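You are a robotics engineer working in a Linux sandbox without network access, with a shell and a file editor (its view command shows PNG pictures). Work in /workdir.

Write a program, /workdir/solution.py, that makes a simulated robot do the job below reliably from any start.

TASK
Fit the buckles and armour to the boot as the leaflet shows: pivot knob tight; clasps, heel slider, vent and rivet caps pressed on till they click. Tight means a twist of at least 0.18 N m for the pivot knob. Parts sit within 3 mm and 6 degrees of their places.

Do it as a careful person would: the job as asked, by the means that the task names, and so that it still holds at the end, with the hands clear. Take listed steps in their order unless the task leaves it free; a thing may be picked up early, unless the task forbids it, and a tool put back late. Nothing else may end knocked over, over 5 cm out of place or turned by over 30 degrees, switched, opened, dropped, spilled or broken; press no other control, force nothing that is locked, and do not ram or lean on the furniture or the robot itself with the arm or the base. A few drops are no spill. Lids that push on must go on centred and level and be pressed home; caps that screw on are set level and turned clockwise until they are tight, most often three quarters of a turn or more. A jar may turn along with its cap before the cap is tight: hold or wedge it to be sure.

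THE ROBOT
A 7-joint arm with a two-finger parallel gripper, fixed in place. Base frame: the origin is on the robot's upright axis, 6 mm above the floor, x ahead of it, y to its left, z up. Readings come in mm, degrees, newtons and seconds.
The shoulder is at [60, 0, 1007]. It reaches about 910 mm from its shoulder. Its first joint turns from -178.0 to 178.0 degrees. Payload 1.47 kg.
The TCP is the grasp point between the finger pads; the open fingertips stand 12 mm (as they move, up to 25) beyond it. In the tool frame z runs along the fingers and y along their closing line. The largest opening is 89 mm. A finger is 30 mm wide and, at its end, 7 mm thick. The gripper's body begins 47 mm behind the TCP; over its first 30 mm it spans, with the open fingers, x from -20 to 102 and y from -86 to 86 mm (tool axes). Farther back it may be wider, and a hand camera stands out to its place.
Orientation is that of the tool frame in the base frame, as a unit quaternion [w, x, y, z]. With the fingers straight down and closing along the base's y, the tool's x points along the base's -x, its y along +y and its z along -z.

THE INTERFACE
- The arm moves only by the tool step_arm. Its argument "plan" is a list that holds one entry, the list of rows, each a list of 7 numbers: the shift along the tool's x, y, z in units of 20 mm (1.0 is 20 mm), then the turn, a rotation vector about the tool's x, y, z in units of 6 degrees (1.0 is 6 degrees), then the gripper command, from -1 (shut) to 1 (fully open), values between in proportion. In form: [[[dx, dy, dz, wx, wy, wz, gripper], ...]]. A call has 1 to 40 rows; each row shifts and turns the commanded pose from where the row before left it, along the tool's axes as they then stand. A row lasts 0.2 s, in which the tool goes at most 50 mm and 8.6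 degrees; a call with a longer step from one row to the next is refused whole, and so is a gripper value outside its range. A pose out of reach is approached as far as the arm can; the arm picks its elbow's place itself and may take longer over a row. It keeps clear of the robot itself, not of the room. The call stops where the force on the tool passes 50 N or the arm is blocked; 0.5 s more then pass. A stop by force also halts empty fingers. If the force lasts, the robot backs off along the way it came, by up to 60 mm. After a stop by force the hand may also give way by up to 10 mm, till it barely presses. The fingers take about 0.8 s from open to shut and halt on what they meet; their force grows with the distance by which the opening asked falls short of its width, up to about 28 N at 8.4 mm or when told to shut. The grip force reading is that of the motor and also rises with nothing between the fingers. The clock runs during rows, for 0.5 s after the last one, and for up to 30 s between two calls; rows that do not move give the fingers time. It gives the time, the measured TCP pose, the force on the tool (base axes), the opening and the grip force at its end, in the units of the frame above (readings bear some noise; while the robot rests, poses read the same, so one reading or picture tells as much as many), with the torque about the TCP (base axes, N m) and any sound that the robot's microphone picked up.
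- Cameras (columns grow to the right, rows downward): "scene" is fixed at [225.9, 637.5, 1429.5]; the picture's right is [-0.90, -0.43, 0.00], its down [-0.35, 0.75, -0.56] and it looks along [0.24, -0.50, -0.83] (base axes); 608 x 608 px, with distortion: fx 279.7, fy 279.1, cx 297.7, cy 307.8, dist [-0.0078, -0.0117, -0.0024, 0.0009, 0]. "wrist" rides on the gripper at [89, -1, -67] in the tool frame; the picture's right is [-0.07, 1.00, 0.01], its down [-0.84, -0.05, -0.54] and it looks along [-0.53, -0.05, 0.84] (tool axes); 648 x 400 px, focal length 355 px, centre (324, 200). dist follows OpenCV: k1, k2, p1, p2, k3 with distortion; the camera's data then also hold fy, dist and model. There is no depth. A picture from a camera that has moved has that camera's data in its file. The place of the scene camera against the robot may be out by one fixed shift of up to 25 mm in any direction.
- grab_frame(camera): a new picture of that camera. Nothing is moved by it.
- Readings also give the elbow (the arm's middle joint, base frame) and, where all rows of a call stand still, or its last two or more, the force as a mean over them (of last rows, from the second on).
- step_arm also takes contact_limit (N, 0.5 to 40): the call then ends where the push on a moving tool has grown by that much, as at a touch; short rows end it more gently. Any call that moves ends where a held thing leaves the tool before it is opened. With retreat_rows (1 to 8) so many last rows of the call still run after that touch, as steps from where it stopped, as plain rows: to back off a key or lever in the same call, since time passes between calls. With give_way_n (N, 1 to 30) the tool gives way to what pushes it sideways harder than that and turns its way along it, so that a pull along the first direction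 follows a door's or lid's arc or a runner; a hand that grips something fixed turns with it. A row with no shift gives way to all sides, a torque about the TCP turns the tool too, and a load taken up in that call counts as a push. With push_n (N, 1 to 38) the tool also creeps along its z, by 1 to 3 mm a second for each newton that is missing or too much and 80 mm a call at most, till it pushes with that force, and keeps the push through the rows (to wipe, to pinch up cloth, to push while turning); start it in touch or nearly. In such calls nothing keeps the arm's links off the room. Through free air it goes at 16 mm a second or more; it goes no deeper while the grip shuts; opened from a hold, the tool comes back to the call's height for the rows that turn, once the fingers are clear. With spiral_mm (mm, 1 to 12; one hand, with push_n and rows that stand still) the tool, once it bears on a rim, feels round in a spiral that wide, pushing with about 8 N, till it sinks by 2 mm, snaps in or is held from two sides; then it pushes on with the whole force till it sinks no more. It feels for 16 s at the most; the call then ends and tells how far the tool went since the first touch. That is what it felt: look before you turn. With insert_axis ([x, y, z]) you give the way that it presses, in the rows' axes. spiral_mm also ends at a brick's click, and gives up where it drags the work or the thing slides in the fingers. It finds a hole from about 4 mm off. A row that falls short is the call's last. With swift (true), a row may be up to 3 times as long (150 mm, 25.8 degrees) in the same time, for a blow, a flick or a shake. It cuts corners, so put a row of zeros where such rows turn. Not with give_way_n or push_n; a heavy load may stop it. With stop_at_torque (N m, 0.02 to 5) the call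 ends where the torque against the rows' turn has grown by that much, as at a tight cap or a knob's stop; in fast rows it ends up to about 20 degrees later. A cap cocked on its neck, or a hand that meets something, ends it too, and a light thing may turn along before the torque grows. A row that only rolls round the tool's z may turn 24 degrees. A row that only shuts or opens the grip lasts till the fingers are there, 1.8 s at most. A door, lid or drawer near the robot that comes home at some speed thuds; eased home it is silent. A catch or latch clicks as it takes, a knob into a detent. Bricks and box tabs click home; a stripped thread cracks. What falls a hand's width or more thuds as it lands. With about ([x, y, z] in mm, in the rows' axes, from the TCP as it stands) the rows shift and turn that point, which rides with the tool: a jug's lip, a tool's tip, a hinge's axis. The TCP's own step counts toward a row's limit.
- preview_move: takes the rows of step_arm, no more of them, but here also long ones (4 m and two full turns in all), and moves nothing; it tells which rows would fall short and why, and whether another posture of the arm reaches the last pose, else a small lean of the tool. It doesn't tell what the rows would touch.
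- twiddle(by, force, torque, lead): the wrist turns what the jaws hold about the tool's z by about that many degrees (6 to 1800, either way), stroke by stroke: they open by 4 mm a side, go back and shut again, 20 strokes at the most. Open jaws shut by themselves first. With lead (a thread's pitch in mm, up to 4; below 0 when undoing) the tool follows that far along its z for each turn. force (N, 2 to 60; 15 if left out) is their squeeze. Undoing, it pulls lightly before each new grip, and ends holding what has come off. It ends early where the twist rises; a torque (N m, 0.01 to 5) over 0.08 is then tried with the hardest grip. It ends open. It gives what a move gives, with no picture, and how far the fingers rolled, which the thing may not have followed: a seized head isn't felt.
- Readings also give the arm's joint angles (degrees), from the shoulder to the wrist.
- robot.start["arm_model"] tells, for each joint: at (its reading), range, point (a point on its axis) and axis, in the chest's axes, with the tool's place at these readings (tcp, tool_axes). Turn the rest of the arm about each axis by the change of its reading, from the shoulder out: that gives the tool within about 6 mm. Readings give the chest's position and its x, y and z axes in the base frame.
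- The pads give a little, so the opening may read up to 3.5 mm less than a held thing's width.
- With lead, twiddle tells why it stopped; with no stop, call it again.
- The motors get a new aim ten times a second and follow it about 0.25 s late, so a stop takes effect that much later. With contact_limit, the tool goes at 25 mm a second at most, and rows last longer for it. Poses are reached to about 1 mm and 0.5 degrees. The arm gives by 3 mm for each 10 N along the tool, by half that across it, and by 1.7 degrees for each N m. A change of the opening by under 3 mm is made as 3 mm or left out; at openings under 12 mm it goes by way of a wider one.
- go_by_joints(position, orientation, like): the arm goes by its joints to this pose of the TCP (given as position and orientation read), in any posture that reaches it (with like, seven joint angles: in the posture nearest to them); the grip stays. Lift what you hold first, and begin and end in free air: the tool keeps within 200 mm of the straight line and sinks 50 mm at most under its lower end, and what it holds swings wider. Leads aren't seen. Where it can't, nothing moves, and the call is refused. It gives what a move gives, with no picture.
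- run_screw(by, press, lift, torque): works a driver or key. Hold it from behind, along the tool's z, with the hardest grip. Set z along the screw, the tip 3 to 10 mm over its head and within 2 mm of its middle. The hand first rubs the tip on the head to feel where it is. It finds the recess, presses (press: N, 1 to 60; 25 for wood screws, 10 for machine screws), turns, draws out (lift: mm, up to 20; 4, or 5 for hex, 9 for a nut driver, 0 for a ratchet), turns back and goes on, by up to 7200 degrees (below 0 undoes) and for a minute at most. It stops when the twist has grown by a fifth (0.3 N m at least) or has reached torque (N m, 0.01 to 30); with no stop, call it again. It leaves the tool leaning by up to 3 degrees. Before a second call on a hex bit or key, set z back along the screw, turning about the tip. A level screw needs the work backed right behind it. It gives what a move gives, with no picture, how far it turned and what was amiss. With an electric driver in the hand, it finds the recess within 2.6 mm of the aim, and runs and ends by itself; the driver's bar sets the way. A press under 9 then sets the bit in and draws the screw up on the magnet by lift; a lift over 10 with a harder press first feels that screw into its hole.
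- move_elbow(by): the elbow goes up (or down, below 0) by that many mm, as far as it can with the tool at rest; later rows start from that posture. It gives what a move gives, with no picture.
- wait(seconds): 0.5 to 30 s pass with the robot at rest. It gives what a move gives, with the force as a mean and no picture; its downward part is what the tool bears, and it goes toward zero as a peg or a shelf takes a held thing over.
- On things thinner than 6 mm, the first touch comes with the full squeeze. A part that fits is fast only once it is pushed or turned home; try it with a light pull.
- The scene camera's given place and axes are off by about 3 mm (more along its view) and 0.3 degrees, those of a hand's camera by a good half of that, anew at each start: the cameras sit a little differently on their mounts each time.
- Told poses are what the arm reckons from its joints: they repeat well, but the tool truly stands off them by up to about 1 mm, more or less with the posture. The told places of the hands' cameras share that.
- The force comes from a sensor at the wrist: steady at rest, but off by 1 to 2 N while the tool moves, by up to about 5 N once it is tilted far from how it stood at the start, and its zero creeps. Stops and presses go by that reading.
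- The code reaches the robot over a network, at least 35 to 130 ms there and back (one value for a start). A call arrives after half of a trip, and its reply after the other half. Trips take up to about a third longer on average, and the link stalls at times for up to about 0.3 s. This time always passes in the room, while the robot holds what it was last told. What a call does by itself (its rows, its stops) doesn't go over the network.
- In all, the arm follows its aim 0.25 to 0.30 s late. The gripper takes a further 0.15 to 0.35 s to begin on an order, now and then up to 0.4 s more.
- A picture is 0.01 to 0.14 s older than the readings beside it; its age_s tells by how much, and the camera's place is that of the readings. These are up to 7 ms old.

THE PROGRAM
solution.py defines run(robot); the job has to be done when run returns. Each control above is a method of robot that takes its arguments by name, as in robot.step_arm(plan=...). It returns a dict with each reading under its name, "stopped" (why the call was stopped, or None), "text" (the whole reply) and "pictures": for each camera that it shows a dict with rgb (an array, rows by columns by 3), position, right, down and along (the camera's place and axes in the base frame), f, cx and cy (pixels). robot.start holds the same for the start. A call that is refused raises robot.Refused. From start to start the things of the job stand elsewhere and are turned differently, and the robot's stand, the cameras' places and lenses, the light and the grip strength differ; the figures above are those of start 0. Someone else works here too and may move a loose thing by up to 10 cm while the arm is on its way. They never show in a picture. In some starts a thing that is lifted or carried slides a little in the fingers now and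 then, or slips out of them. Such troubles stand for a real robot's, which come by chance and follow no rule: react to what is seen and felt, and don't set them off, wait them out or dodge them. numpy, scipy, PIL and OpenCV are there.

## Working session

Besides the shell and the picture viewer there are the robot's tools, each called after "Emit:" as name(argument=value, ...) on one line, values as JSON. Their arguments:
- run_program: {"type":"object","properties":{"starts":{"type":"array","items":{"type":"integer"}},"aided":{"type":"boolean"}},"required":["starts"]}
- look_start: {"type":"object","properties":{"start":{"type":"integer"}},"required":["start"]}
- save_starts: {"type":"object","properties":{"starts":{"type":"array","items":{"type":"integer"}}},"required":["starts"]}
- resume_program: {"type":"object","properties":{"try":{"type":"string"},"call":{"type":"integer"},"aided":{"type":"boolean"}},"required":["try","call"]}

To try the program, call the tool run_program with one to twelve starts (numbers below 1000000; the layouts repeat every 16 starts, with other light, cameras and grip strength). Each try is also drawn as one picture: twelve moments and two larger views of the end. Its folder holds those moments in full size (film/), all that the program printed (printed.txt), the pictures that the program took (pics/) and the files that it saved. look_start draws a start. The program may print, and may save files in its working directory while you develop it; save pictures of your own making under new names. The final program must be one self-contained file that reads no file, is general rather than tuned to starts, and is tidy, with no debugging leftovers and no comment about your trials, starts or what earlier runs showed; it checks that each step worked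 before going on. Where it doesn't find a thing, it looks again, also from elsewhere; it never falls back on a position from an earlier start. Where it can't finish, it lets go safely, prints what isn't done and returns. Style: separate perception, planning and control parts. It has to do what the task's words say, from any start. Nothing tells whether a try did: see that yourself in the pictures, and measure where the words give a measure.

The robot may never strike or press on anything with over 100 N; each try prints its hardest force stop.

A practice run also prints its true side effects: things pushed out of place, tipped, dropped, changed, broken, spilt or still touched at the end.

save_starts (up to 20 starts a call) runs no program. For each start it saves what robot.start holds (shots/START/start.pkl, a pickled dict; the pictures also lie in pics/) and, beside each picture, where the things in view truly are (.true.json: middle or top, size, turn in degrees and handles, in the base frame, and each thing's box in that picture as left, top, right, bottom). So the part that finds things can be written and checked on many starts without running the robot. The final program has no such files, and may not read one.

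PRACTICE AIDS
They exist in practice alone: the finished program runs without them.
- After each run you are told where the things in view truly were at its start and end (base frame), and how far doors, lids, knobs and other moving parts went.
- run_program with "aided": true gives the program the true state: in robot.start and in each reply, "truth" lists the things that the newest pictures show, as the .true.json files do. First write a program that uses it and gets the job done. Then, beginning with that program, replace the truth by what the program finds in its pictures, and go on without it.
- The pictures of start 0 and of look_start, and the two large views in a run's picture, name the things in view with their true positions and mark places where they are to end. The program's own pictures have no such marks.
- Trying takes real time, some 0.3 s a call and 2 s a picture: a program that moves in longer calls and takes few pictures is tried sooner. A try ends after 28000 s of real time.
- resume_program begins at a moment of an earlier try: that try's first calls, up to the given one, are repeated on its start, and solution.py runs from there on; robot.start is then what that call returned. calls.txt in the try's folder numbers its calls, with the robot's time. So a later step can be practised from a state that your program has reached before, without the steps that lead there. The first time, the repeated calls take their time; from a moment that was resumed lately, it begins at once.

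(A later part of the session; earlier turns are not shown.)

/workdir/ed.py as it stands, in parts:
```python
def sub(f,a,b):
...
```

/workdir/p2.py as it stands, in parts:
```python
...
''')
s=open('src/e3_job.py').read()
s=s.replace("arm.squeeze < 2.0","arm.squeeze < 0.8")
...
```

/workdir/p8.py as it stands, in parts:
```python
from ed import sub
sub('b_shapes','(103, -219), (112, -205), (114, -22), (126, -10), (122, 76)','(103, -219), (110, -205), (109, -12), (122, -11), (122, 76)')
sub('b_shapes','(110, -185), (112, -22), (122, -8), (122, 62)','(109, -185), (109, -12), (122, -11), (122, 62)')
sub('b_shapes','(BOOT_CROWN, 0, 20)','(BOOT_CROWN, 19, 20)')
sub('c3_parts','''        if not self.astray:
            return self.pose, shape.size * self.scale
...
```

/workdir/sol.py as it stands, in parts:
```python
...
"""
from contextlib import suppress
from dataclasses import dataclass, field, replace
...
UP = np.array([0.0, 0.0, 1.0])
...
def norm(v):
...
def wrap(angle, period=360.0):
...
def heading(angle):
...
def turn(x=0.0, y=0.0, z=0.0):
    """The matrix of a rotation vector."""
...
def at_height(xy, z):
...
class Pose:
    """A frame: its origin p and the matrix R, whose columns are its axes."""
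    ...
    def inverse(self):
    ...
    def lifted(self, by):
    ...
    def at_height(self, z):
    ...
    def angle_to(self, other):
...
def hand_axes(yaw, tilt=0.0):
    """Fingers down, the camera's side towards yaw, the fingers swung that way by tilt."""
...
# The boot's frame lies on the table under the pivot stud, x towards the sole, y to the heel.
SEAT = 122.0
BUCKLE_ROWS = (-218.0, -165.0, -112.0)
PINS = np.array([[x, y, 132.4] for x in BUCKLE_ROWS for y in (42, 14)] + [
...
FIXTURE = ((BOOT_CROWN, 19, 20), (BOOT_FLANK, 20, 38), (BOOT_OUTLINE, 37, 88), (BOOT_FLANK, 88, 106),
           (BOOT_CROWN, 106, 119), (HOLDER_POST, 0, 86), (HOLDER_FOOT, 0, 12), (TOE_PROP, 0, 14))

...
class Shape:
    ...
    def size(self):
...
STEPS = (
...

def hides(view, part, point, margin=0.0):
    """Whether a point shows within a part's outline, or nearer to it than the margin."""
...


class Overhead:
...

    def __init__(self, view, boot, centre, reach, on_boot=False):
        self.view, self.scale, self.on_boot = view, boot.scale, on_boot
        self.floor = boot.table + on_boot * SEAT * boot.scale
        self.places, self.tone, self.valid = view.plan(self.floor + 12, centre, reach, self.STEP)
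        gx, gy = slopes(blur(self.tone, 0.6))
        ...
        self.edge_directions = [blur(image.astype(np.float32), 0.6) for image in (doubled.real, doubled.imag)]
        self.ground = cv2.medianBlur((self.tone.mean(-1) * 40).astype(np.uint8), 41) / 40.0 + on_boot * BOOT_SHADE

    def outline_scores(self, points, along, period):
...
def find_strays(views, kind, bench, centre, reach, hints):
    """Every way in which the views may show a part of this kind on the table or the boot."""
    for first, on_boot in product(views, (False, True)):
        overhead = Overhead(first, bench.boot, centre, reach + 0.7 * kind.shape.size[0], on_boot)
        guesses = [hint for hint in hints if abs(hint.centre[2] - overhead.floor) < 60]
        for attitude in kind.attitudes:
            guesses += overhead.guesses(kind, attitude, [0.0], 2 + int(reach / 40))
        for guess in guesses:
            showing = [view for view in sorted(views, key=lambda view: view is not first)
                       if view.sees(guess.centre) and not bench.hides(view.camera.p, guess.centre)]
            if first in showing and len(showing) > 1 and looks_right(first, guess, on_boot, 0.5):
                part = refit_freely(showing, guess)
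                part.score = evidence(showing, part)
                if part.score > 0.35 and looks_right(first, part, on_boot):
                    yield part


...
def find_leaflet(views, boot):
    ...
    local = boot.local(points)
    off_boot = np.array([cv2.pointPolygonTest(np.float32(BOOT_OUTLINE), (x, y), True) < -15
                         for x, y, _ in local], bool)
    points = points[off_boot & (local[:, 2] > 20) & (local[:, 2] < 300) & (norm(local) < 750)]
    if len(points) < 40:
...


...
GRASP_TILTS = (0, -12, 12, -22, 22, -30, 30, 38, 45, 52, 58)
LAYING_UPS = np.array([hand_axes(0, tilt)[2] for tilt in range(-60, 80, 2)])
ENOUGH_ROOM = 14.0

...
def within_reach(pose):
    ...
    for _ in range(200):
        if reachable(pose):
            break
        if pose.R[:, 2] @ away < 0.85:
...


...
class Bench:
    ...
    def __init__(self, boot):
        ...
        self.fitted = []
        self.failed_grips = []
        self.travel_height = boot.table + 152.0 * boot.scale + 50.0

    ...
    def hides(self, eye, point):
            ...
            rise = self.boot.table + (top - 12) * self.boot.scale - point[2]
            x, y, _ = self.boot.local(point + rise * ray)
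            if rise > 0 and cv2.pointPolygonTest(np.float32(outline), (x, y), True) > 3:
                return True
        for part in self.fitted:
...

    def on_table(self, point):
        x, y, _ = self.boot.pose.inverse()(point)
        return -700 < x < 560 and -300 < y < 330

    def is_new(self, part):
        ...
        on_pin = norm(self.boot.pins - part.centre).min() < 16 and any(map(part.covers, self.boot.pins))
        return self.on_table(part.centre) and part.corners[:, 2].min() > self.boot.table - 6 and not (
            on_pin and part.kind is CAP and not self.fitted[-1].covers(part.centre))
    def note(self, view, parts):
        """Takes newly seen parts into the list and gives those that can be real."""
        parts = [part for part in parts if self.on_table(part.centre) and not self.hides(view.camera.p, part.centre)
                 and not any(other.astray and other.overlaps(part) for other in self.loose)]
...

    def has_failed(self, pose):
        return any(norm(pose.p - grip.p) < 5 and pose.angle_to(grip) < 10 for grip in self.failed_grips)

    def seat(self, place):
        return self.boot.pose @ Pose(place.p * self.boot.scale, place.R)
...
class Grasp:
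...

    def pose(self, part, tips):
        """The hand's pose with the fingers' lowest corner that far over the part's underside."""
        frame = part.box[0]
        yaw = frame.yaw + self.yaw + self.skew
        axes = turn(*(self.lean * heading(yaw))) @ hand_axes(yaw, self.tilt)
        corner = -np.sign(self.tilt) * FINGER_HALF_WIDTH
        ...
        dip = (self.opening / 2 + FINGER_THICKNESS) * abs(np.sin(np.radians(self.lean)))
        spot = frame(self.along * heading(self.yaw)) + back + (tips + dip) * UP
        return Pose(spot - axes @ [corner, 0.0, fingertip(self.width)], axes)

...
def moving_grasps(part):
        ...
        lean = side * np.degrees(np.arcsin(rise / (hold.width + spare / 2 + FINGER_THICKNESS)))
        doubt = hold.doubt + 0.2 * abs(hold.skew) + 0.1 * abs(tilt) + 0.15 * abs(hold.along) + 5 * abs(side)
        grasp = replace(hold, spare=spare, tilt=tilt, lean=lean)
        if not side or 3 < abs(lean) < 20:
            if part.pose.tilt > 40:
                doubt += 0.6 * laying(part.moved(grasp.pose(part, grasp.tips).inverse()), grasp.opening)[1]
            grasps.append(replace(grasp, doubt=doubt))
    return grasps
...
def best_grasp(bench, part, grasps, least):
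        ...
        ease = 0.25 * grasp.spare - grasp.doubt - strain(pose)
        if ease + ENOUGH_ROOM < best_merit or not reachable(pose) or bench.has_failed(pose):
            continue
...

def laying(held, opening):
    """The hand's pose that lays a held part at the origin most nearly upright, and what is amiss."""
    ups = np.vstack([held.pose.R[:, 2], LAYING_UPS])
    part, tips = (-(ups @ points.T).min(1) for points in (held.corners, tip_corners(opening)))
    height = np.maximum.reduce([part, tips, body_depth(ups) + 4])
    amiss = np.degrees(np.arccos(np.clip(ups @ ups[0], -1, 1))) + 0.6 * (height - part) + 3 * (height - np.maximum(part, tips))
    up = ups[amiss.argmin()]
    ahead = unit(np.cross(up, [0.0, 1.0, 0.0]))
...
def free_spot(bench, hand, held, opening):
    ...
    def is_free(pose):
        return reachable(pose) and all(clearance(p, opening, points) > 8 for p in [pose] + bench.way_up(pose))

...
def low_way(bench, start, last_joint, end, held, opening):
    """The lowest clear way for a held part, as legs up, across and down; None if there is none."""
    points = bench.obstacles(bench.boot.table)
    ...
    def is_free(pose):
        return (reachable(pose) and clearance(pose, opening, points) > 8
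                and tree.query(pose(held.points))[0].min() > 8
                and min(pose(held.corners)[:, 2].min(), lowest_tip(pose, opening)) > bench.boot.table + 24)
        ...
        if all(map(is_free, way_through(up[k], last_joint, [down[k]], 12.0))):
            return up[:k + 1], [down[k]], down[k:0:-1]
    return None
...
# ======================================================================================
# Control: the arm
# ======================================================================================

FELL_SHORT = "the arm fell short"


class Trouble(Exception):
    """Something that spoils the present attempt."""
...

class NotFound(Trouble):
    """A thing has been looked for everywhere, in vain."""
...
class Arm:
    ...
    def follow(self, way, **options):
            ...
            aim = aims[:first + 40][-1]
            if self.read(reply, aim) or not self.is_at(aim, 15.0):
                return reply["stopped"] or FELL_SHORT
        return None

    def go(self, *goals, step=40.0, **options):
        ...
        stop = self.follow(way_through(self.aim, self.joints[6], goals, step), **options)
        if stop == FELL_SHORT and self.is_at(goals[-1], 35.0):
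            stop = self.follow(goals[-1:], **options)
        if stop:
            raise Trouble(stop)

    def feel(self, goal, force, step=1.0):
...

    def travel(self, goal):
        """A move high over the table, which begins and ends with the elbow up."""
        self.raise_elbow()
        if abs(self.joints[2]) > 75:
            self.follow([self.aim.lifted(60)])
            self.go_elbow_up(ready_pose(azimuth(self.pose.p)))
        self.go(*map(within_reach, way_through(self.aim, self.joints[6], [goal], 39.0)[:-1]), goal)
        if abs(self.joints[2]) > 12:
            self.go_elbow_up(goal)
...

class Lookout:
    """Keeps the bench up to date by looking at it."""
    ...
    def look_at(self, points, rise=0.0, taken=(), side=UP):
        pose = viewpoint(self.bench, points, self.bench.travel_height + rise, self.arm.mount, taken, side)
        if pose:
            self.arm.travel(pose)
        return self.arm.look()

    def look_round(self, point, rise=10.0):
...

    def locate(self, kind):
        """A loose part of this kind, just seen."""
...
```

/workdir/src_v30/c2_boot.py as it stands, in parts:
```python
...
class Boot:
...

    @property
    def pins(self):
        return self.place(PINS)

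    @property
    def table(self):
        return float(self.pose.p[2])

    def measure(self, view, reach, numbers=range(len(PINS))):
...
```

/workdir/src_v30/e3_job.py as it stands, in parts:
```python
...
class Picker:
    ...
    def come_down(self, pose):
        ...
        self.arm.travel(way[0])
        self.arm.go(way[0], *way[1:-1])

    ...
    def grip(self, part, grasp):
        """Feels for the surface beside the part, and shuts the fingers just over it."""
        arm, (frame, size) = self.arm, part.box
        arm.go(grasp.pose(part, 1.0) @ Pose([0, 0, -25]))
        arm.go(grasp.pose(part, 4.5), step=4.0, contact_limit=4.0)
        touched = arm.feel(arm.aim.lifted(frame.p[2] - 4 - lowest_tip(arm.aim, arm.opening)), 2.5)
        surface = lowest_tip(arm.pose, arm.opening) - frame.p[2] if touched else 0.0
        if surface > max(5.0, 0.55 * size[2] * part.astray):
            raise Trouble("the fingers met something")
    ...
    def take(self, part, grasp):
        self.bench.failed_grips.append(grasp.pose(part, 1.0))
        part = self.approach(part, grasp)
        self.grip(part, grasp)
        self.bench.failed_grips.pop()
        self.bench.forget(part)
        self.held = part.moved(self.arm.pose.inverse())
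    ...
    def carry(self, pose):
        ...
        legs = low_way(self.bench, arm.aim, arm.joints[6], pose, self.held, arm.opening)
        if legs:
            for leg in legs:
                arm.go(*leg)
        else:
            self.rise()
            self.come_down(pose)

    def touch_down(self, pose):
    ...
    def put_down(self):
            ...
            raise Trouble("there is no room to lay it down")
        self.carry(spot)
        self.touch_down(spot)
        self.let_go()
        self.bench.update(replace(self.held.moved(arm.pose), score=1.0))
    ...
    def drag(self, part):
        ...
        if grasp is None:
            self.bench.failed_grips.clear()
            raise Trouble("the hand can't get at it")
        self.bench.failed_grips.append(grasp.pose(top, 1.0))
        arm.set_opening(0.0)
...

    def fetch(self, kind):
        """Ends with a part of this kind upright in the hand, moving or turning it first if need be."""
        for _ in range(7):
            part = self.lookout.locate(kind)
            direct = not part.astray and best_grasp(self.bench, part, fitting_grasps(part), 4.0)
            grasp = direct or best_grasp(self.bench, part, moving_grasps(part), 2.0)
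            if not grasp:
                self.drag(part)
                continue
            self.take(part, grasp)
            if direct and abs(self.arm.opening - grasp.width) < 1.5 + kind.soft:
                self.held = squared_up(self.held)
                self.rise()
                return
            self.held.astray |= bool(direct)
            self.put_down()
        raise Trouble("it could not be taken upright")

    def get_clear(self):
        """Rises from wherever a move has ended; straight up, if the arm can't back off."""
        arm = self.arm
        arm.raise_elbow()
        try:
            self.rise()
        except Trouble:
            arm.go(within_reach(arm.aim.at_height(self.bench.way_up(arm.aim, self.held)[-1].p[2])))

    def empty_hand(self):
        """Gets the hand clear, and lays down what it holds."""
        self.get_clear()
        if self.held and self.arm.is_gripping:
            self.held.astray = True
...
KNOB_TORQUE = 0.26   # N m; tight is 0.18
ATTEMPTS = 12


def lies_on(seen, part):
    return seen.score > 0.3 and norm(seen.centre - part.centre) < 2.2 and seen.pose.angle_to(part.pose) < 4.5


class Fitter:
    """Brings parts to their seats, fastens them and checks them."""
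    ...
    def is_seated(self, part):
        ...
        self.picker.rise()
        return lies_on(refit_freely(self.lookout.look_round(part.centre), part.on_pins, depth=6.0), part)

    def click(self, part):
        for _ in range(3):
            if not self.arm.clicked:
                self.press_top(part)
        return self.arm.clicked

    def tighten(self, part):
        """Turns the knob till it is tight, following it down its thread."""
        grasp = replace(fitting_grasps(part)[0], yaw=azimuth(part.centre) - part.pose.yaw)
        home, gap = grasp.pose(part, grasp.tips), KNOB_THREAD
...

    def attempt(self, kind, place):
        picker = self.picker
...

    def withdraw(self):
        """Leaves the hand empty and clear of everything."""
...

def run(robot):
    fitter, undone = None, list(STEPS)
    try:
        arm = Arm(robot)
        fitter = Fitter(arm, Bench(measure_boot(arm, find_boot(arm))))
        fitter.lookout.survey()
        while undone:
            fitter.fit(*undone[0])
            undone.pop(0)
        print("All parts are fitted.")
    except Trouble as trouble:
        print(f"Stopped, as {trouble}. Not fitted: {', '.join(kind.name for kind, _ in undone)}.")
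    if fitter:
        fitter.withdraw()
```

View /workdir/v/a.png

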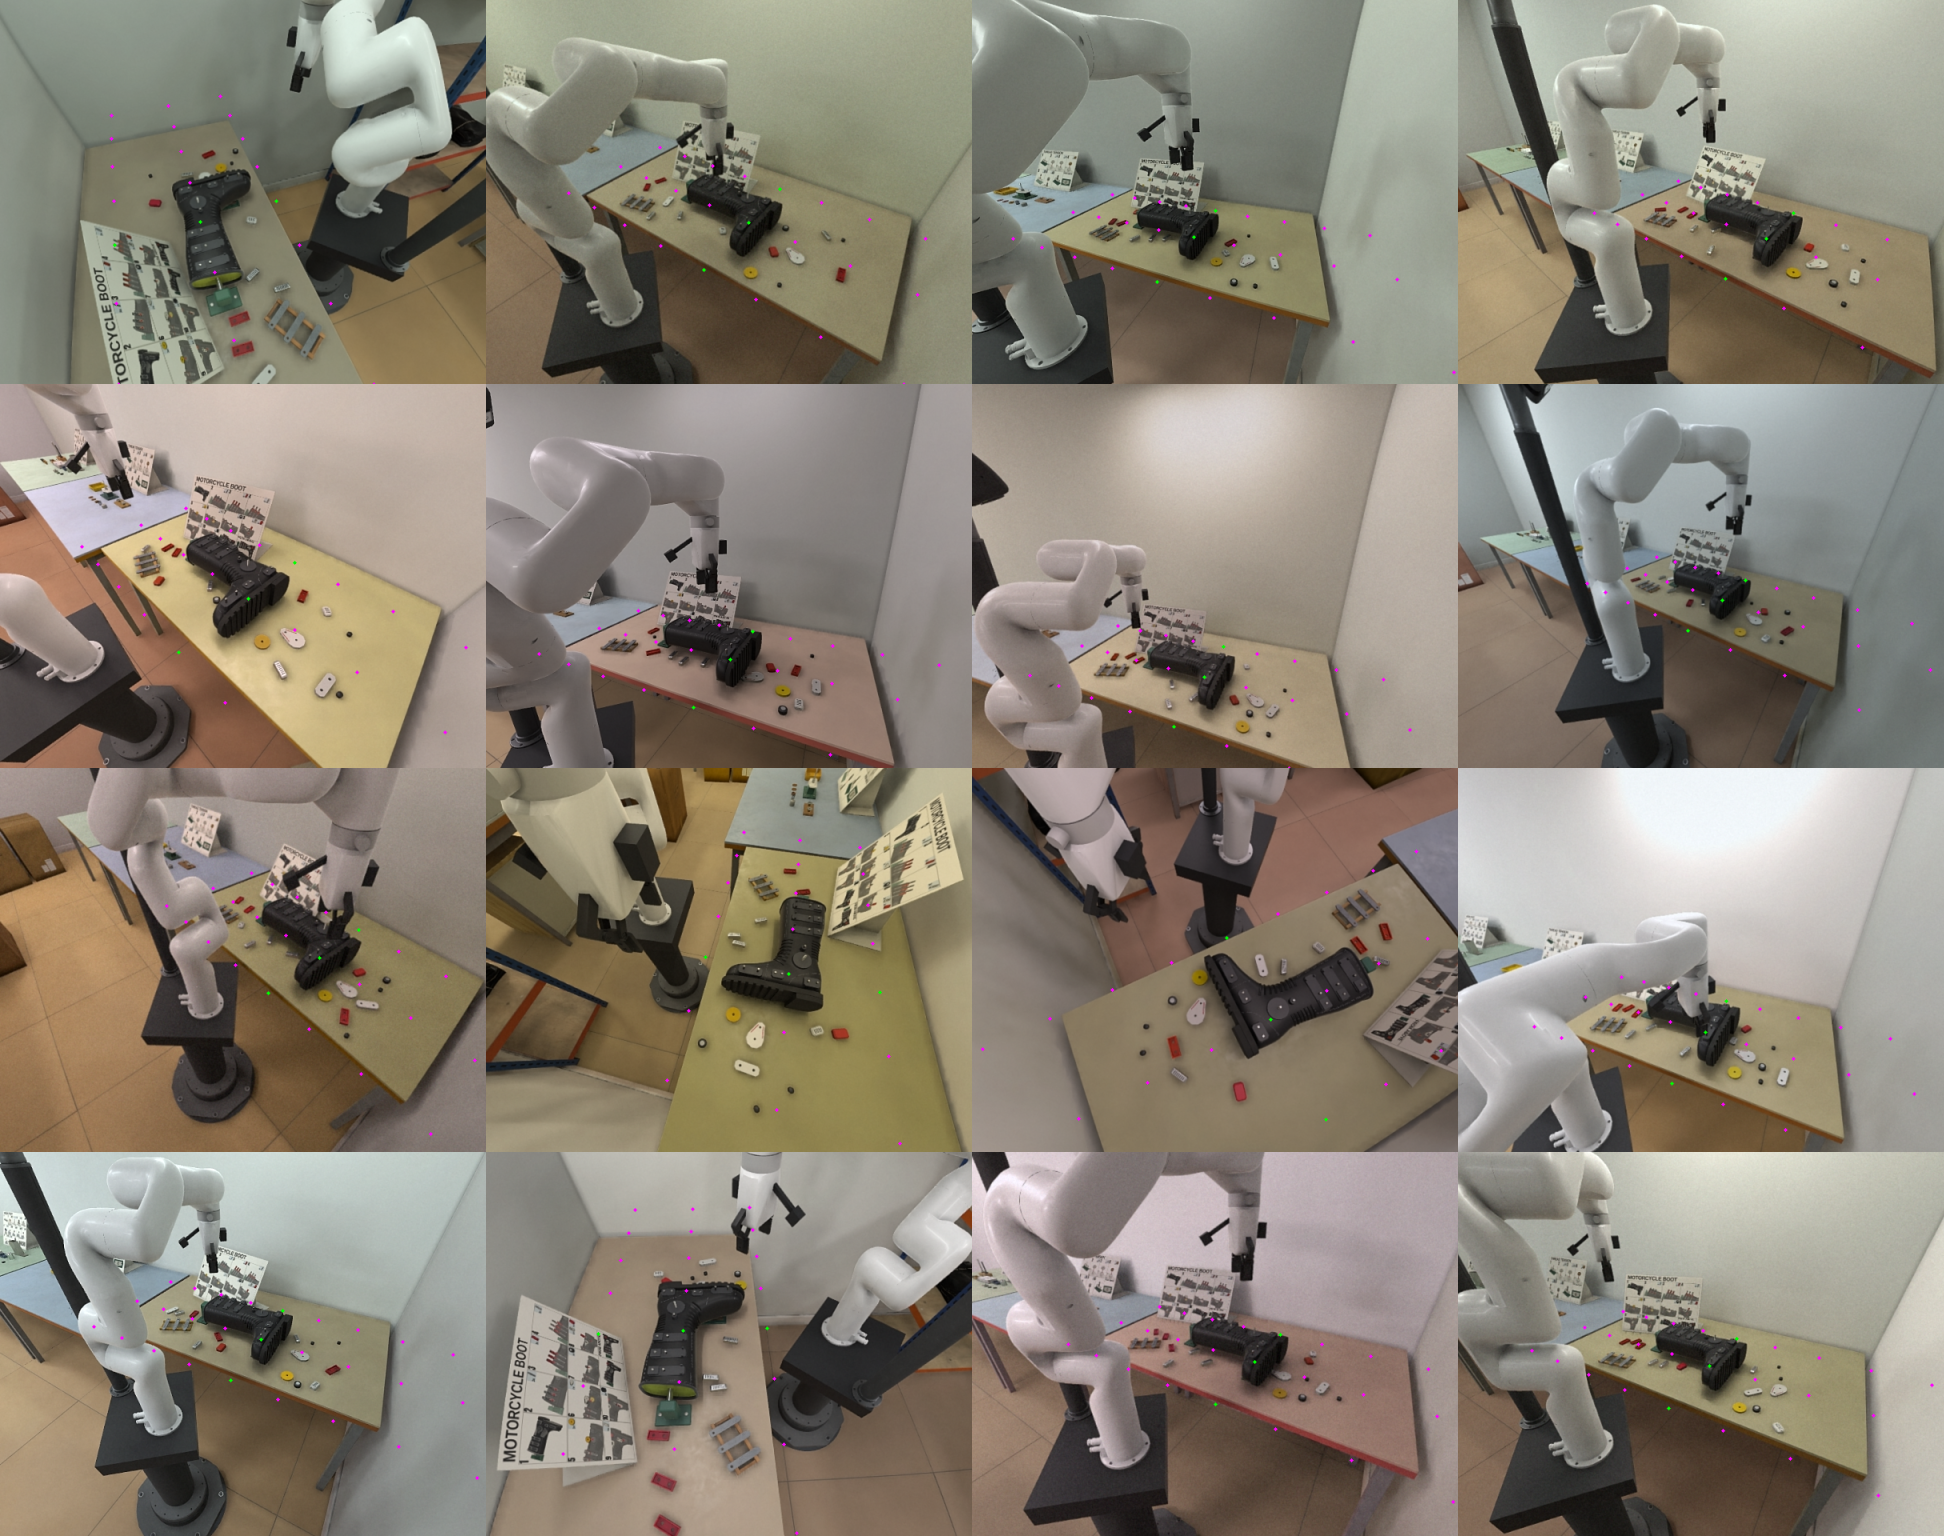

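```bash
cd /workdir && rm v/a.png; ls runs/029_start12/pics | grep png | sed -n '60,82p' | tr '\n' ' '; python3 -c "
import cv2,numpy as np,glob
F=sorted(glob.glob('runs/029_start12/pics/*_wrist.png'),key=lambda f:int(f.split('/')[-1].split('_')[0]))
ims=[cv2.resize(cv2.imread(F[n+1]),None,fx=.75,fy=.75) for n in (59,66,69,75,76,117)]
cv2.imwrite('v/a.png',np.vstack([np.hstack(ims[:3]),np.hstack(ims[3:])]))"
```

```text
1143_wrist.png 1147_wrist.png 1161_wrist.png 1163_wrist.png 1165_wrist.png 1169_wrist.png 117_wrist.png 1183_wrist.png 1185_wrist.png 1187_wrist.png 1191_wrist.png 1206_wrist.png 1208_wrist.png 1210_wrist.png 1214_wrist.png 1228_wrist.png 1230_wrist.png 1232_wrist.png 1236_wrist.png 123_wrist.png 1250_wrist.png 1252_wrist.png 1254_wrist.png 
```

View /workdir/v/a.png

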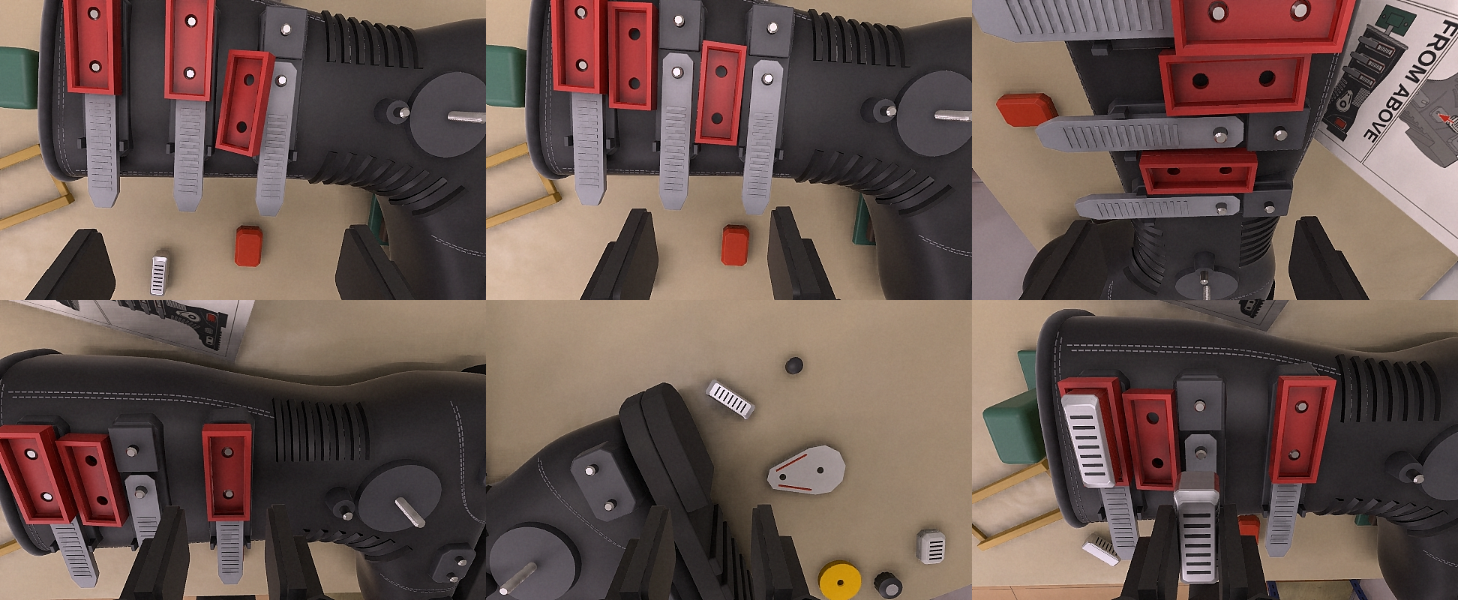

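```bash
cd /workdir && n=$(grep -n "^#2322 " runs/029_start1/trace.txt | cut -d: -f1); sed -n "$((n-9)),$((n+2))p" runs/029_start1/trace.txt | cut -c1-250; python3 - <<'E'
import cv2,numpy as np,glob
F=sorted(glob.glob('runs/029_start1/pics/*_wrist.png'),key=lambda f:int(f.split('/')[-1].split('_')[0]))
F=[f for f in F if int(f.split('/')[-1].split('_')[0])<=2322][-2:]
cv2.imwrite('v/a.png',np.hstack([cv2.imread(f) for f in F]))
E
```

```text
#2315 go/follow 6  [201.5, 376.9, 942.2] F [-1.2, 0.6, 0.7] w 33.6 0.1 [64, -11, 5, 133, 1, 58, -12] 
#2316 go/follow 6  [258.1, 360.4, 941.8] F [-1.3, 0.7, 1.3] w 33.6 0.0 [58, -20, 4, 146, 1, 38, 2] 
#2317 pic 748
move fetch [clasp 0.69 t0 [-244, -137, 8] T d1.3 t0] y0+0 t30 l0 a0 w16 c14 1s
#2318 set_opening/follow 1  [257.9, 360.4, 941.7] F [-1.2, 0.7, 1.1] w 33.6 0.1 [58, -20, 4, 146, 1, 38, 2] 
#2319 go/follow 3  [279.5, 348.2, 942.7] F [-1.3, 0.9, 1.0] w 33.6 0.1 [62, -26, -5, 159, 6, 18, -13] 
#2320 go/follow 6  [278.5, 348.1, 815.8] F [-1.1, 0.6, 0.9] w 33.6 0.1 [88, -1, -22, 157, 46, 0, -45] 
#2321 pic 749
near 0.6 [-2.5   1.05  0.  ] [clasp 0.60 t0 [-247, -138, 8] T d1.7 t0]
#2322 go/follow 1  [287.6, 337.8, 785.1] F [-1.4, -0.4, 4.0] w 33.6 0.1 [47, 7, 22, 153, 67, -7, -66] stops so far: 1, the hardest at 83 N | stopped in row 1: the force on the tool passed its limit at 83 N (the readings are from after the stop)
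TROUBLE buckle clasp: stopped in row 1: the force on the tool passed its limit at 83 N (the readings are from after the stop); the commanded pose is now the measured one
#2323 go/follow 6  [277.0, 322.3, 941.8] F [-1.6, 0.7, 1.1] w 33.6 0.0 [52, -29, 4, 157, 5, 29, -13] stops so far: 1, the hardest at 83 N
```

View /workdir/v/a.png

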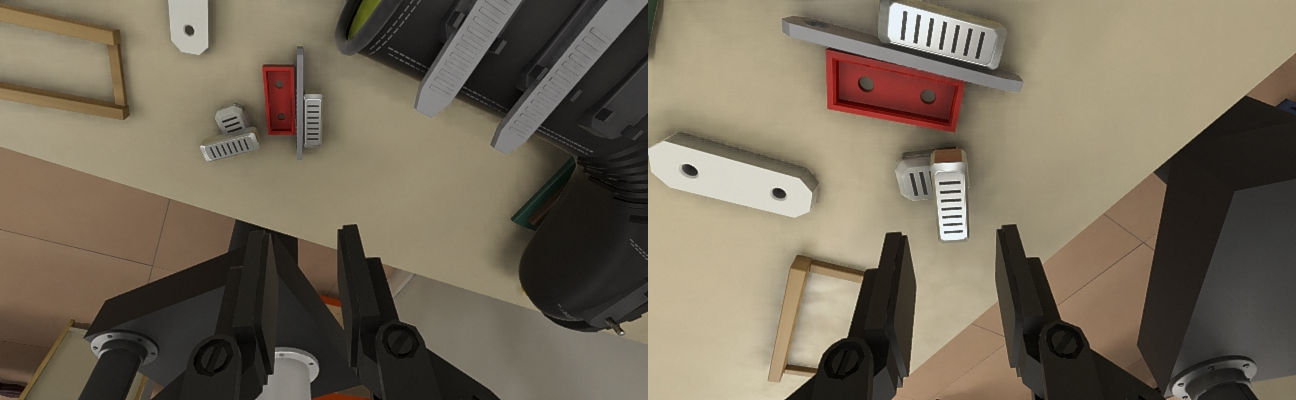

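```bash
cd /workdir && cat > p9.py <<'E'
from ed import sub
# ---- arm
sub('e1_arm','''FELL_SHORT = "the arm fell short"


''','')
sub('e1_arm','''class NotFound(Trouble):''','''class FellShort(Trouble):
    """The arm can't get to a pose from its present posture."""


class NotFound(Trouble):''')
sub('e1_arm','''# Control: the arm
# ======================================================================================

''','''# Control: the arm
# ======================================================================================


''')
sub('e1_arm','''            if self.read(reply, aim) or not self.is_at(aim, 15.0):
                return reply["stopped"] or FELL_SHORT
        return None
''','''            if self.read(reply, aim):
                return reply["stopped"]
            if not self.is_at(aim, 6.0 if "out of reach" in reply["text"] else 35.0):
                raise FellShort("the arm fell short")
        return None
''')
sub('e1_arm','''        if stop == FELL_SHORT and self.is_at(goals[-1], 35.0):
            stop = self.follow(goals[-1:], **options)
        if stop:
            raise Trouble(stop)
''','''        if not stop and not self.is_at(goals[-1], 15.0):
            stop = self.follow(goals[-1:], **options)
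        if stop:
            raise Trouble(stop)

    def go_warily(self, *goals):
        """A slow move among things, which ends at a touch."""
        self.go(*goals, step=10.0, contact_limit=10.0)
''')
sub('e1_arm','''    def travel(self, goal):
        """A move high over the table, which begins and ends with the elbow up."""
        self.raise_elbow()
        if abs(self.joints[2]) > 75:
            self.follow([self.aim.lifted(60)])
            self.go_elbow_up(ready_pose(azimuth(self.pose.p)))
        self.go(*map(within_reach, way_through(self.aim, self.joints[6], [goal], 39.0)[:-1]), goal)
''','''    def untangle(self):
        with suppress(FellShort):
            self.go(self.aim.lifted(60))
        self.go_elbow_up(ready_pose(azimuth(self.pose.p)))

    def glide(self, goal):
        self.go(*map(within_reach, way_through(self.aim, self.joints[6], [goal], 39.0)[:-1]), goal)

    def travel(self, goal):
        """A move high over the table, which begins and ends with the elbow up."""
        self.raise_elbow()
        if abs(self.joints[2]) > 75:
            self.untangle()
        try:
            self.glide(goal)
        except FellShort:
            self.untangle()
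            self.glide(goal)
''')
# ---- parts
sub('c3_parts','''    @property
    def is_blank(self):''','''    @property
    def normal(self):
        """The way in which its upper face looks; a round part on its side has none, and gives up."""
        side = self.pose.upper_side
        return self.pose.R @ side if self.kind.shape.period or side[2] else UP

    @property
    def is_blank(self):''')
sub('c3_parts','''"""The way in which its upper face looks; a round part on its side has none, and gives up."""''','''"""The normal of its upper face, or the vertical for a round part on its side."""''')
sub('c3_parts','''    def __init__(self, view, boot, centre, reach, on_boot=False):
        self.view, self.scale, self.on_boot = view, boot.scale, on_boot
        self.floor = boot.table + on_boot * SEAT * boot.scale
''','''    def __init__(self, view, boot, centre, reach, height=0.0):
        self.view, self.scale, self.on_boot = view, boot.scale, height == SEAT
        self.floor = boot.table + height * boot.scale
''')
sub('c3_parts','''        self.ground = cv2.medianBlur((self.tone.mean(-1) * 40).astype(np.uint8), 41) / 40.0 + on_boot * BOOT_SHADE
''','''        around = cv2.medianBlur((self.tone.mean(-1) * 40).astype(np.uint8), 41) / 40.0
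        self.ground = around + self.on_boot * BOOT_SHADE
''')
sub('c3_parts','''    """Every way in which the views may show a part of this kind on the table or the boot."""
    for first, on_boot in product(views, (False, True)):
        overhead = Overhead(first, bench.boot, centre, reach + 0.7 * kind.shape.size[0], on_boot)
        guesses = [hint for hint in hints if abs(hint.centre[2] - overhead.floor) < 60]
        for attitude in kind.attitudes:
            guesses += overhead.guesses(kind, attitude, [0.0], 2 + int(reach / 40))
''','''    """Every way in which the views may show a part of this kind on the table, the holder or the boot."""
    for first, height in product(views, (0.0, HOLDER_TOP, SEAT)):
        overhead = Overhead(first, bench.boot, centre, reach + 0.7 * kind.shape.size[0], height)
        guesses = [hint for hint in hints if -20 < hint.centre[2] - overhead.floor < 66]
        for attitude in kind.attitudes:
            guesses += filter(bench.can_lie, overhead.guesses(kind, attitude, [0.0], 2 + int(reach / 40)))
''')
sub('c3_parts','''looks_right(first, guess, on_boot, 0.5):''','''looks_right(first, guess, overhead.on_boot, 0.5):''')
sub('c3_parts','''looks_right(first, part, on_boot):''','''looks_right(first, part, overhead.on_boot):''')
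sub('b_shapes','''SEAT = 122.0
''','''SEAT, HOLDER_TOP = 122.0, 86.0
''')
sub('b_shapes','''(HOLDER_POST, 0, 86)''','''(HOLDER_POST, 0, HOLDER_TOP)''')
# ---- planning
sub('d_plan','''LAYING_UPS = np.array([hand_axes(0, tilt)[2] for tilt in range(-60, 80, 2)])
''','''ALL_TILTS = np.arange(-180, 180, 2)
ALL_UPS = np.array([hand_axes(0, tilt)[2] for tilt in ALL_TILTS])    # the vertical in the tool frame
CAN_LAY = (ALL_TILTS >= -60) & (ALL_TILTS < 80)
''')
sub('d_plan','''        self.failed_grips = []
''','''        self.shunned = []        # poses that have gone wrong, each with how far to keep from it
        self.misses = []         # places to which the hand has come in vain
        self.disturbed = False   # whether a part that is only laid on may have been knocked
''')
sub('d_plan','''            x, y, _ = self.boot.local(point + rise * ray)
            if rise > 0 and cv2.pointPolygonTest(np.float32(outline), (x, y), True) > 3:
''','''            if rise > 0 and self.boot.depth_in(outline, point + rise * ray) > 3:
''')
sub('c3_parts','''    off_boot = np.array([cv2.pointPolygonTest(np.float32(BOOT_OUTLINE), (x, y), True) < -15
                         for x, y, _ in local], bool)
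''','''    off_boot = np.array([boot.depth_in(BOOT_OUTLINE, point) < -15 for point in points], bool)
''')
sub('d_plan','''    def on_table(self, point):
        x, y, _ = self.boot.pose.inverse()(point)
        return -700 < x < 560 and -300 < y < 330
''','''    def allows(self, pose):
        """Whether the hand can stand so, clear of the arm's base and short of the table's end."""
        return (reachable(pose) and radius(pose.p) > 250
                and (self.boot.pose.inverse() @ pose)(HAND_CORNERS)[:, 0].max() < 535
                and all(norm(pose.p - other.p) > far or pose.angle_to(other) > 9 + far / 5
                        for other, far in self.shunned))

    def can_lie(self, part):
        """Whether a part can be where it seems: on something, in nothing, and not often missed there."""
        x, y, z = self.boot.local(part.centre)
        blocks = [(self.boot.depth_in(outline, part.centre), bottom, top) for outline, bottom, top in FIXTURE]
        return (-720 < x < 580 and -310 < y < 340
                and any(0 < z - floor < 55 for floor in [0] + [top for depth, _, top in blocks if depth > -15])
                and not any(depth > 5 and bottom <= z < top - 3 for depth, bottom, top in blocks)
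                and sum(norm(place - part.centre) < 20 for place in self.misses) < 6)
''')
sub('d_plan','''        return self.on_table(part.centre) and part.corners''','''        return self.can_lie(part) and part.corners''')
sub('d_plan','''if self.on_table(part.centre) and not self.hides''','''if self.can_lie(part) and not self.hides''')
sub('d_plan','''    def has_failed(self, pose):
        return any(norm(pose.p - grip.p) < 5 and pose.angle_to(grip) < 10 for grip in self.failed_grips)

''','''    def exposed(self):
        """The fitted parts that are only laid on, with nothing over them."""
        return [part for part in self.fitted if part.kind.fastening == "laid" and not any(
            other.centre[2] > part.centre[2] + 1 and any(map(part.covers, other.points))
            for other in self.fitted + self.loose)]

    def undone(self):
        return [(kind, place) for kind, place in STEPS
                if all(norm(part.pose.p - self.seat(place).p) > 1 for part in self.fitted)]

''')
sub('d_plan','''        if reachable(pose):
            slant''','''        if bench.allows(pose):
            slant''')
sub('d_plan','''    def pose(self, part, tips):
        """The hand's pose with the fingers' lowest corner that far over the part's underside."""
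        frame = part.box[0]
        yaw = frame.yaw + self.yaw + self.skew
''','''    def spot(self, part):
        """The point of the part's underside at which it is taken."""
        frame = part.box[0]
        offset = self.along * heading(frame.yaw + self.yaw)
        return frame.p + offset - offset @ part.normal / part.normal[2] * UP

    def pose(self, part, tips):
        """The hand's pose with the fingers' lowest corner that far over the part's underside."""
        yaw = part.box[0].yaw + self.yaw + self.skew
''')
sub('d_plan','''        spot = frame(self.along * heading(self.yaw)) + back + (tips + dip) * UP
''','''        spot = self.spot(part) + back + (tips + dip) * UP
''')
sub('d_plan','''0.15 * abs(hold.along) + 5 * abs(side)
''','''0.15 * abs(hold.along) + 2 * abs(side)
''')
sub('d_plan','''            if part.pose.tilt > 40:
                doubt += 0.6 * laying(part.moved(grasp.pose(part, grasp.tips).inverse()), grasp.opening)[1]
''','''            pose = grasp.pose(part, grasp.tips)
            doubt += 20 * abs(pose.R[:, 1] @ part.normal)
            if part.pose.tilt > 40:
                doubt += 0.6 * laying(part.moved(pose.inverse()), grasp.opening)[1]
''')
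sub('d_plan','''or not reachable(pose) or bench.has_failed(pose):''','''or not bench.allows(pose):''')
sub('d_plan','''def laying(held, opening):
    """The hand's pose that lays a held part at the origin most nearly upright, and what is amiss."""
    ups = np.vstack([held.pose.R[:, 2], LAYING_UPS])
    part, tips = (-(ups @ points.T).min(1) for points in (held.corners, tip_corners(opening)))
    height = np.maximum.reduce([part, tips, body_depth(ups) + 4])
    amiss = np.degrees(np.arccos(np.clip(ups @ ups[0], -1, 1))) + 0.6 * (height - part) + 3 * (height - np.maximum(part, tips))
''','''def toppling(held):
    """For each tilt of the hand, how badly a held part is likely to end up when it is let go."""
    height = -(ALL_UPS @ (held.corners - held.centre).T).min(1)
    downhill = np.argmin([np.roll(height, 1), height - 1e-6, np.roll(height, -1)], axis=0) - 1
    rest = (np.arange(len(height)) + downhill) % len(height)
    for _ in range(7):
        rest = rest[rest]
    tilt = np.degrees(np.arccos(np.clip(ALL_UPS[rest] @ held.pose.R[:, 2], -1, 1)))
    amiss = tilt ** 2 / 90 + 1.5 * (height[rest] - height.min())
    scattered = np.mean([np.roll(amiss, k) for k in range(-5, 6)], axis=0)
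    return scattered + 0.4 * abs(wrap(ALL_TILTS - ALL_TILTS[rest]))


def laying(held, opening):
    """The hand's pose that lays a held part at the origin most nearly upright, and what is amiss."""
    ups = np.vstack([held.pose.R[:, 2], ALL_UPS[CAN_LAY]])
    part, tips = (-(ups @ points.T).min(1) for points in (held.corners, tip_corners(opening)))
    height = np.maximum.reduce([part, tips, body_depth(ups) + 4])
    amiss = np.r_[0.0, 3 + toppling(held)[CAN_LAY]] + (height - part) + 3 * (height - np.maximum(part, tips))
''')
sub('d_plan','''        return reachable(pose) and all(clearance(p''','''        return bench.allows(pose) and all(clearance(p''')
sub('d_plan','''as legs up, across and down; None if there is none."""''','''as a leg up and a leg down; None if there is none."""''')
sub('d_plan','''        return (reachable(pose) and clearance(pose, opening, points) > 8
''','''        return (bench.allows(pose) and abs(wrist_setting(pose)[1]) < 160 and clearance(pose, opening, points) > 8
''')
sub('d_plan','''return up[:k + 1], [down[k]], down[k:0:-1]''','''return up[:k + 1], down[k:0:-1]''')
# ---- looking
sub('a_head','import suppress','import contextmanager, suppress')
sub('e2_look','''class Lookout:''','''@contextmanager
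def trying(bench, pose):
    """Shuns a pose from now on if things go wrong there; if the arm falls short, also its like."""
    try:
        yield
    except Trouble as trouble:
        bench.shunned.append((pose, 100.0 if isinstance(trouble, FellShort) else 5.0))
        raise


class Lookout:''')
sub('e2_look','''        pose = viewpoint(self.bench, points, self.bench.travel_height + rise, self.arm.mount, taken, side)
        if pose:
            self.arm.travel(pose)
        return self.arm.look()
''','''        for _ in range(3):
            pose = viewpoint(self.bench, points, self.bench.travel_height + rise, self.arm.mount, taken, side)
            with suppress(FellShort), trying(self.bench, pose):
                if pose:
                    self.arm.travel(pose)
                break
        return self.arm.look()
''')
sub('e2_look','''    def locate(self, kind):''','''    def sees_seated(self, part):
        return lies_on(refit_freely(self.look_round(part.centre), part.on_pins, depth=6.0), part)

    def check_laid(self):
        """After a disturbance, makes sure that the parts laid on the boot are still on their pins."""
        bench = self.bench
        for part in bench.exposed() if bench.disturbed else []:
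            if not self.sees_seated(part):
                bench.fitted.remove(part)
                self.hunt(part.kind, part.centre)
        bench.disturbed = False

    def locate(self, kind):''')
sub('e3_job','''def lies_on(seen, part):
    return seen.score > 0.3 and norm(seen.centre - part.centre) < 2.2 and seen.pose.angle_to(part.pose) < 4.5


''','')
sub('c3_parts','''def hides(view, part''','''def lies_on(seen, part):
    return seen.score > 0.3 and norm(seen.centre - part.centre) < 2.2 and seen.pose.angle_to(part.pose) < 4.5


def hides(view, part''')
# ---- picker
sub('e3_job','''        self.arm.go(way[0], *way[1:-1])''','''        self.arm.go_warily(way[0], *way[1:-1])''')
sub('e3_job','''        arm, (frame, size) = self.arm, part.box
        arm.go(grasp.pose(part, 1.0) @ Pose([0, 0, -25]))
        arm.go(grasp.pose(part, 4.5), step=4.0, contact_limit=4.0)
        touched = arm.feel(arm.aim.lifted(frame.p[2] - 4 - lowest_tip(arm.aim, arm.opening)), 2.5)
        surface = lowest_tip(arm.pose, arm.opening) - frame.p[2] if touched else 0.0
''','''        arm, size, underside = self.arm, part.box[1], grasp.spot(part)[2]
        arm.go_warily(grasp.pose(part, 1.0) @ Pose([0, 0, -25]))
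        arm.go(grasp.pose(part, 4.5), step=4.0, contact_limit=4.0)
        touched = arm.feel(arm.aim.lifted(underside - 4 - lowest_tip(arm.aim, arm.opening)), 2.5)
        surface = lowest_tip(arm.pose, arm.opening) - underside if touched or part.astray else 0.0
''')
sub('e3_job','''        self.bench.failed_grips.append(grasp.pose(part, 1.0))
        part = self.approach(part, grasp)
        self.grip(part, grasp)
        self.bench.failed_grips.pop()
''','''        with trying(self.bench, grasp.pose(part, 1.0)):
            part = self.approach(part, grasp)
            self.grip(part, grasp)
''')
sub('e3_job','''        if legs:
            for leg in legs:
                arm.go(*leg)
        else:
            self.rise()
            self.come_down(pose)
''','''        if not legs:
            self.rise()
            self.come_down(pose)
            return
        up, down = legs
        arm.go(*up)
        try:
            arm.go(down[0])
        except FellShort:
            arm.go(up[-1])
            raise
        arm.go_warily(*down)
''')
sub('e3_job','''        self.carry(spot)
        self.touch_down(spot)
''','''        with trying(self.bench, spot):
            self.carry(spot)
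            self.touch_down(spot)
''')
sub('e3_job','''            self.bench.failed_grips.clear()''','''            self.bench.shunned.clear()''')
sub('e3_job','''        self.bench.failed_grips.append(grasp.pose(top, 1.0))''','''        self.bench.shunned.append((grasp.pose(top, 1.0), 5.0))''')
s=open('src/e3_job.py').read()
a=s.index('    def fetch(self, kind):'); b=s.index('    def empty_hand(self):')
s=s[:a]+'''    def fetch(self, kind):
        """Takes a part of this kind upright, or else moves or turns it; tells whether it is held."""
        bench, part = self.bench, self.lookout.locate(kind)
        bench.disturbed |= part.astray and part.centre[2] > bench.boot.table + HOLDER_TOP
        bench.misses.append(part.centre)
        direct = not part.astray and best_grasp(bench, part, fitting_grasps(part), 4.0)
        grasp = direct or best_grasp(bench, part, moving_grasps(part), 2.0)
        if not grasp:
            self.drag(part)
            return False
        self.take(part, grasp)
        bench.misses.pop()
        if direct and abs(self.arm.opening - grasp.width) < 1.5 + kind.soft:
            self.held = squared_up(self.held)
            self.rise()
            return True
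        self.held.astray |= bool(direct)
        self.put_down()
        return False

    def get_clear(self):
        """Rises from wherever a move has ended; straight up and unwinding, if the arm can't back off."""
        arm = self.arm
        arm.raise_elbow()
        try:
            arm.go_warily(*self.bench.way_up(arm.aim, self.held))
        except Trouble:
            top = arm.aim.at_height(self.bench.way_up(arm.aim, self.held)[-1].p[2])
            arm.go_warily(within_reach(top @ Pose(R=turn(z=-0.1 * arm.joints[6]))))

'''+s[b:]
a=s.index('    def attempt(self, kind, place):'); b=s.index('    def withdraw(self):')
s=s[:a]+'''    def fit_held(self, place):
        picker, kind = self.picker, self.picker.held.kind
        seat = turned_seat(self.bench, picker.held, self.bench.seat(place), self.arm.opening + RELEASE)
        self.set_on(self.line_up(seat))
        part = Part(kind, seat, self.bench.boot.scale)
        fasten = {"laid": self.is_seated, "pressed": self.click, "screwed": self.tighten}[kind.fastening]
        if not fasten(part):
            raise Trouble("it is not home on its seat")
        self.bench.fitted.append(part)
        picker.held = None

    def fit_next(self):
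        """Does the first step that is undone."""
        kind, place = self.bench.undone()[0]
        for _ in range(ATTEMPTS):
            try:
                self.picker.recover()
                self.lookout.check_laid()
                kind, place = self.bench.undone()[0]
                if self.picker.fetch(kind):
                    self.fit_held(place)
                    return
            except NotFound:
                raise
            except Trouble as trouble:
                self.bench.disturbed = True
                print(f"{kind.name}: {trouble}")
        raise Trouble(f"the {kind.name} would not go on")

    def fit_all(self):
        for _ in range(2 * len(STEPS)):
            self.fit_next()
            if not self.bench.undone():
                return
        raise Trouble("parts keep coming off")

'''+s[b:]
a=s.index('def run(robot):')
s=s[:a]+'''def run(robot):
    fitter = None
    try:
        arm = Arm(robot)
        fitter = Fitter(arm, Bench(measure_boot(arm, find_boot(arm))))
        fitter.lookout.survey()
        fitter.fit_all()
        print("All parts are fitted.")
    except Trouble as trouble:
        undone = fitter.bench.undone() if fitter else STEPS
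        print(f"Stopped, as {trouble}. Not fitted: {', '.join(kind.name for kind, _ in undone)}.")
    if fitter:
        fitter.withdraw()
'''
open('src/e3_job.py','w').write(s)
sub('e3_job','ATTEMPTS = 12','ATTEMPTS = 24')
sub('e3_job','''        return lies_on(refit_freely(self.lookout.look_round(part.centre), part.on_pins, depth=6.0), part)''','''        return self.lookout.sees_seated(part)''')
E
python3 p9.py; sed -n '/^class Boot/,/def measure/p' src/c2_boot.py
```

```text
class Boot:
    """The boot's frame and the size of the whole kit against its drawing."""

    pose: Pose
    scale: float

    def place(self, points):
        return self.pose(np.asarray(points, float) * self.scale)

    def local(self, points):
        return self.pose.inverse()(points) / self.scale

    @property
    def pins(self):
        return self.place(PINS)

    @property
    def table(self):
        return float(self.pose.p[2])

    def measure(self, view, reach, numbers=range(len(PINS))):
```

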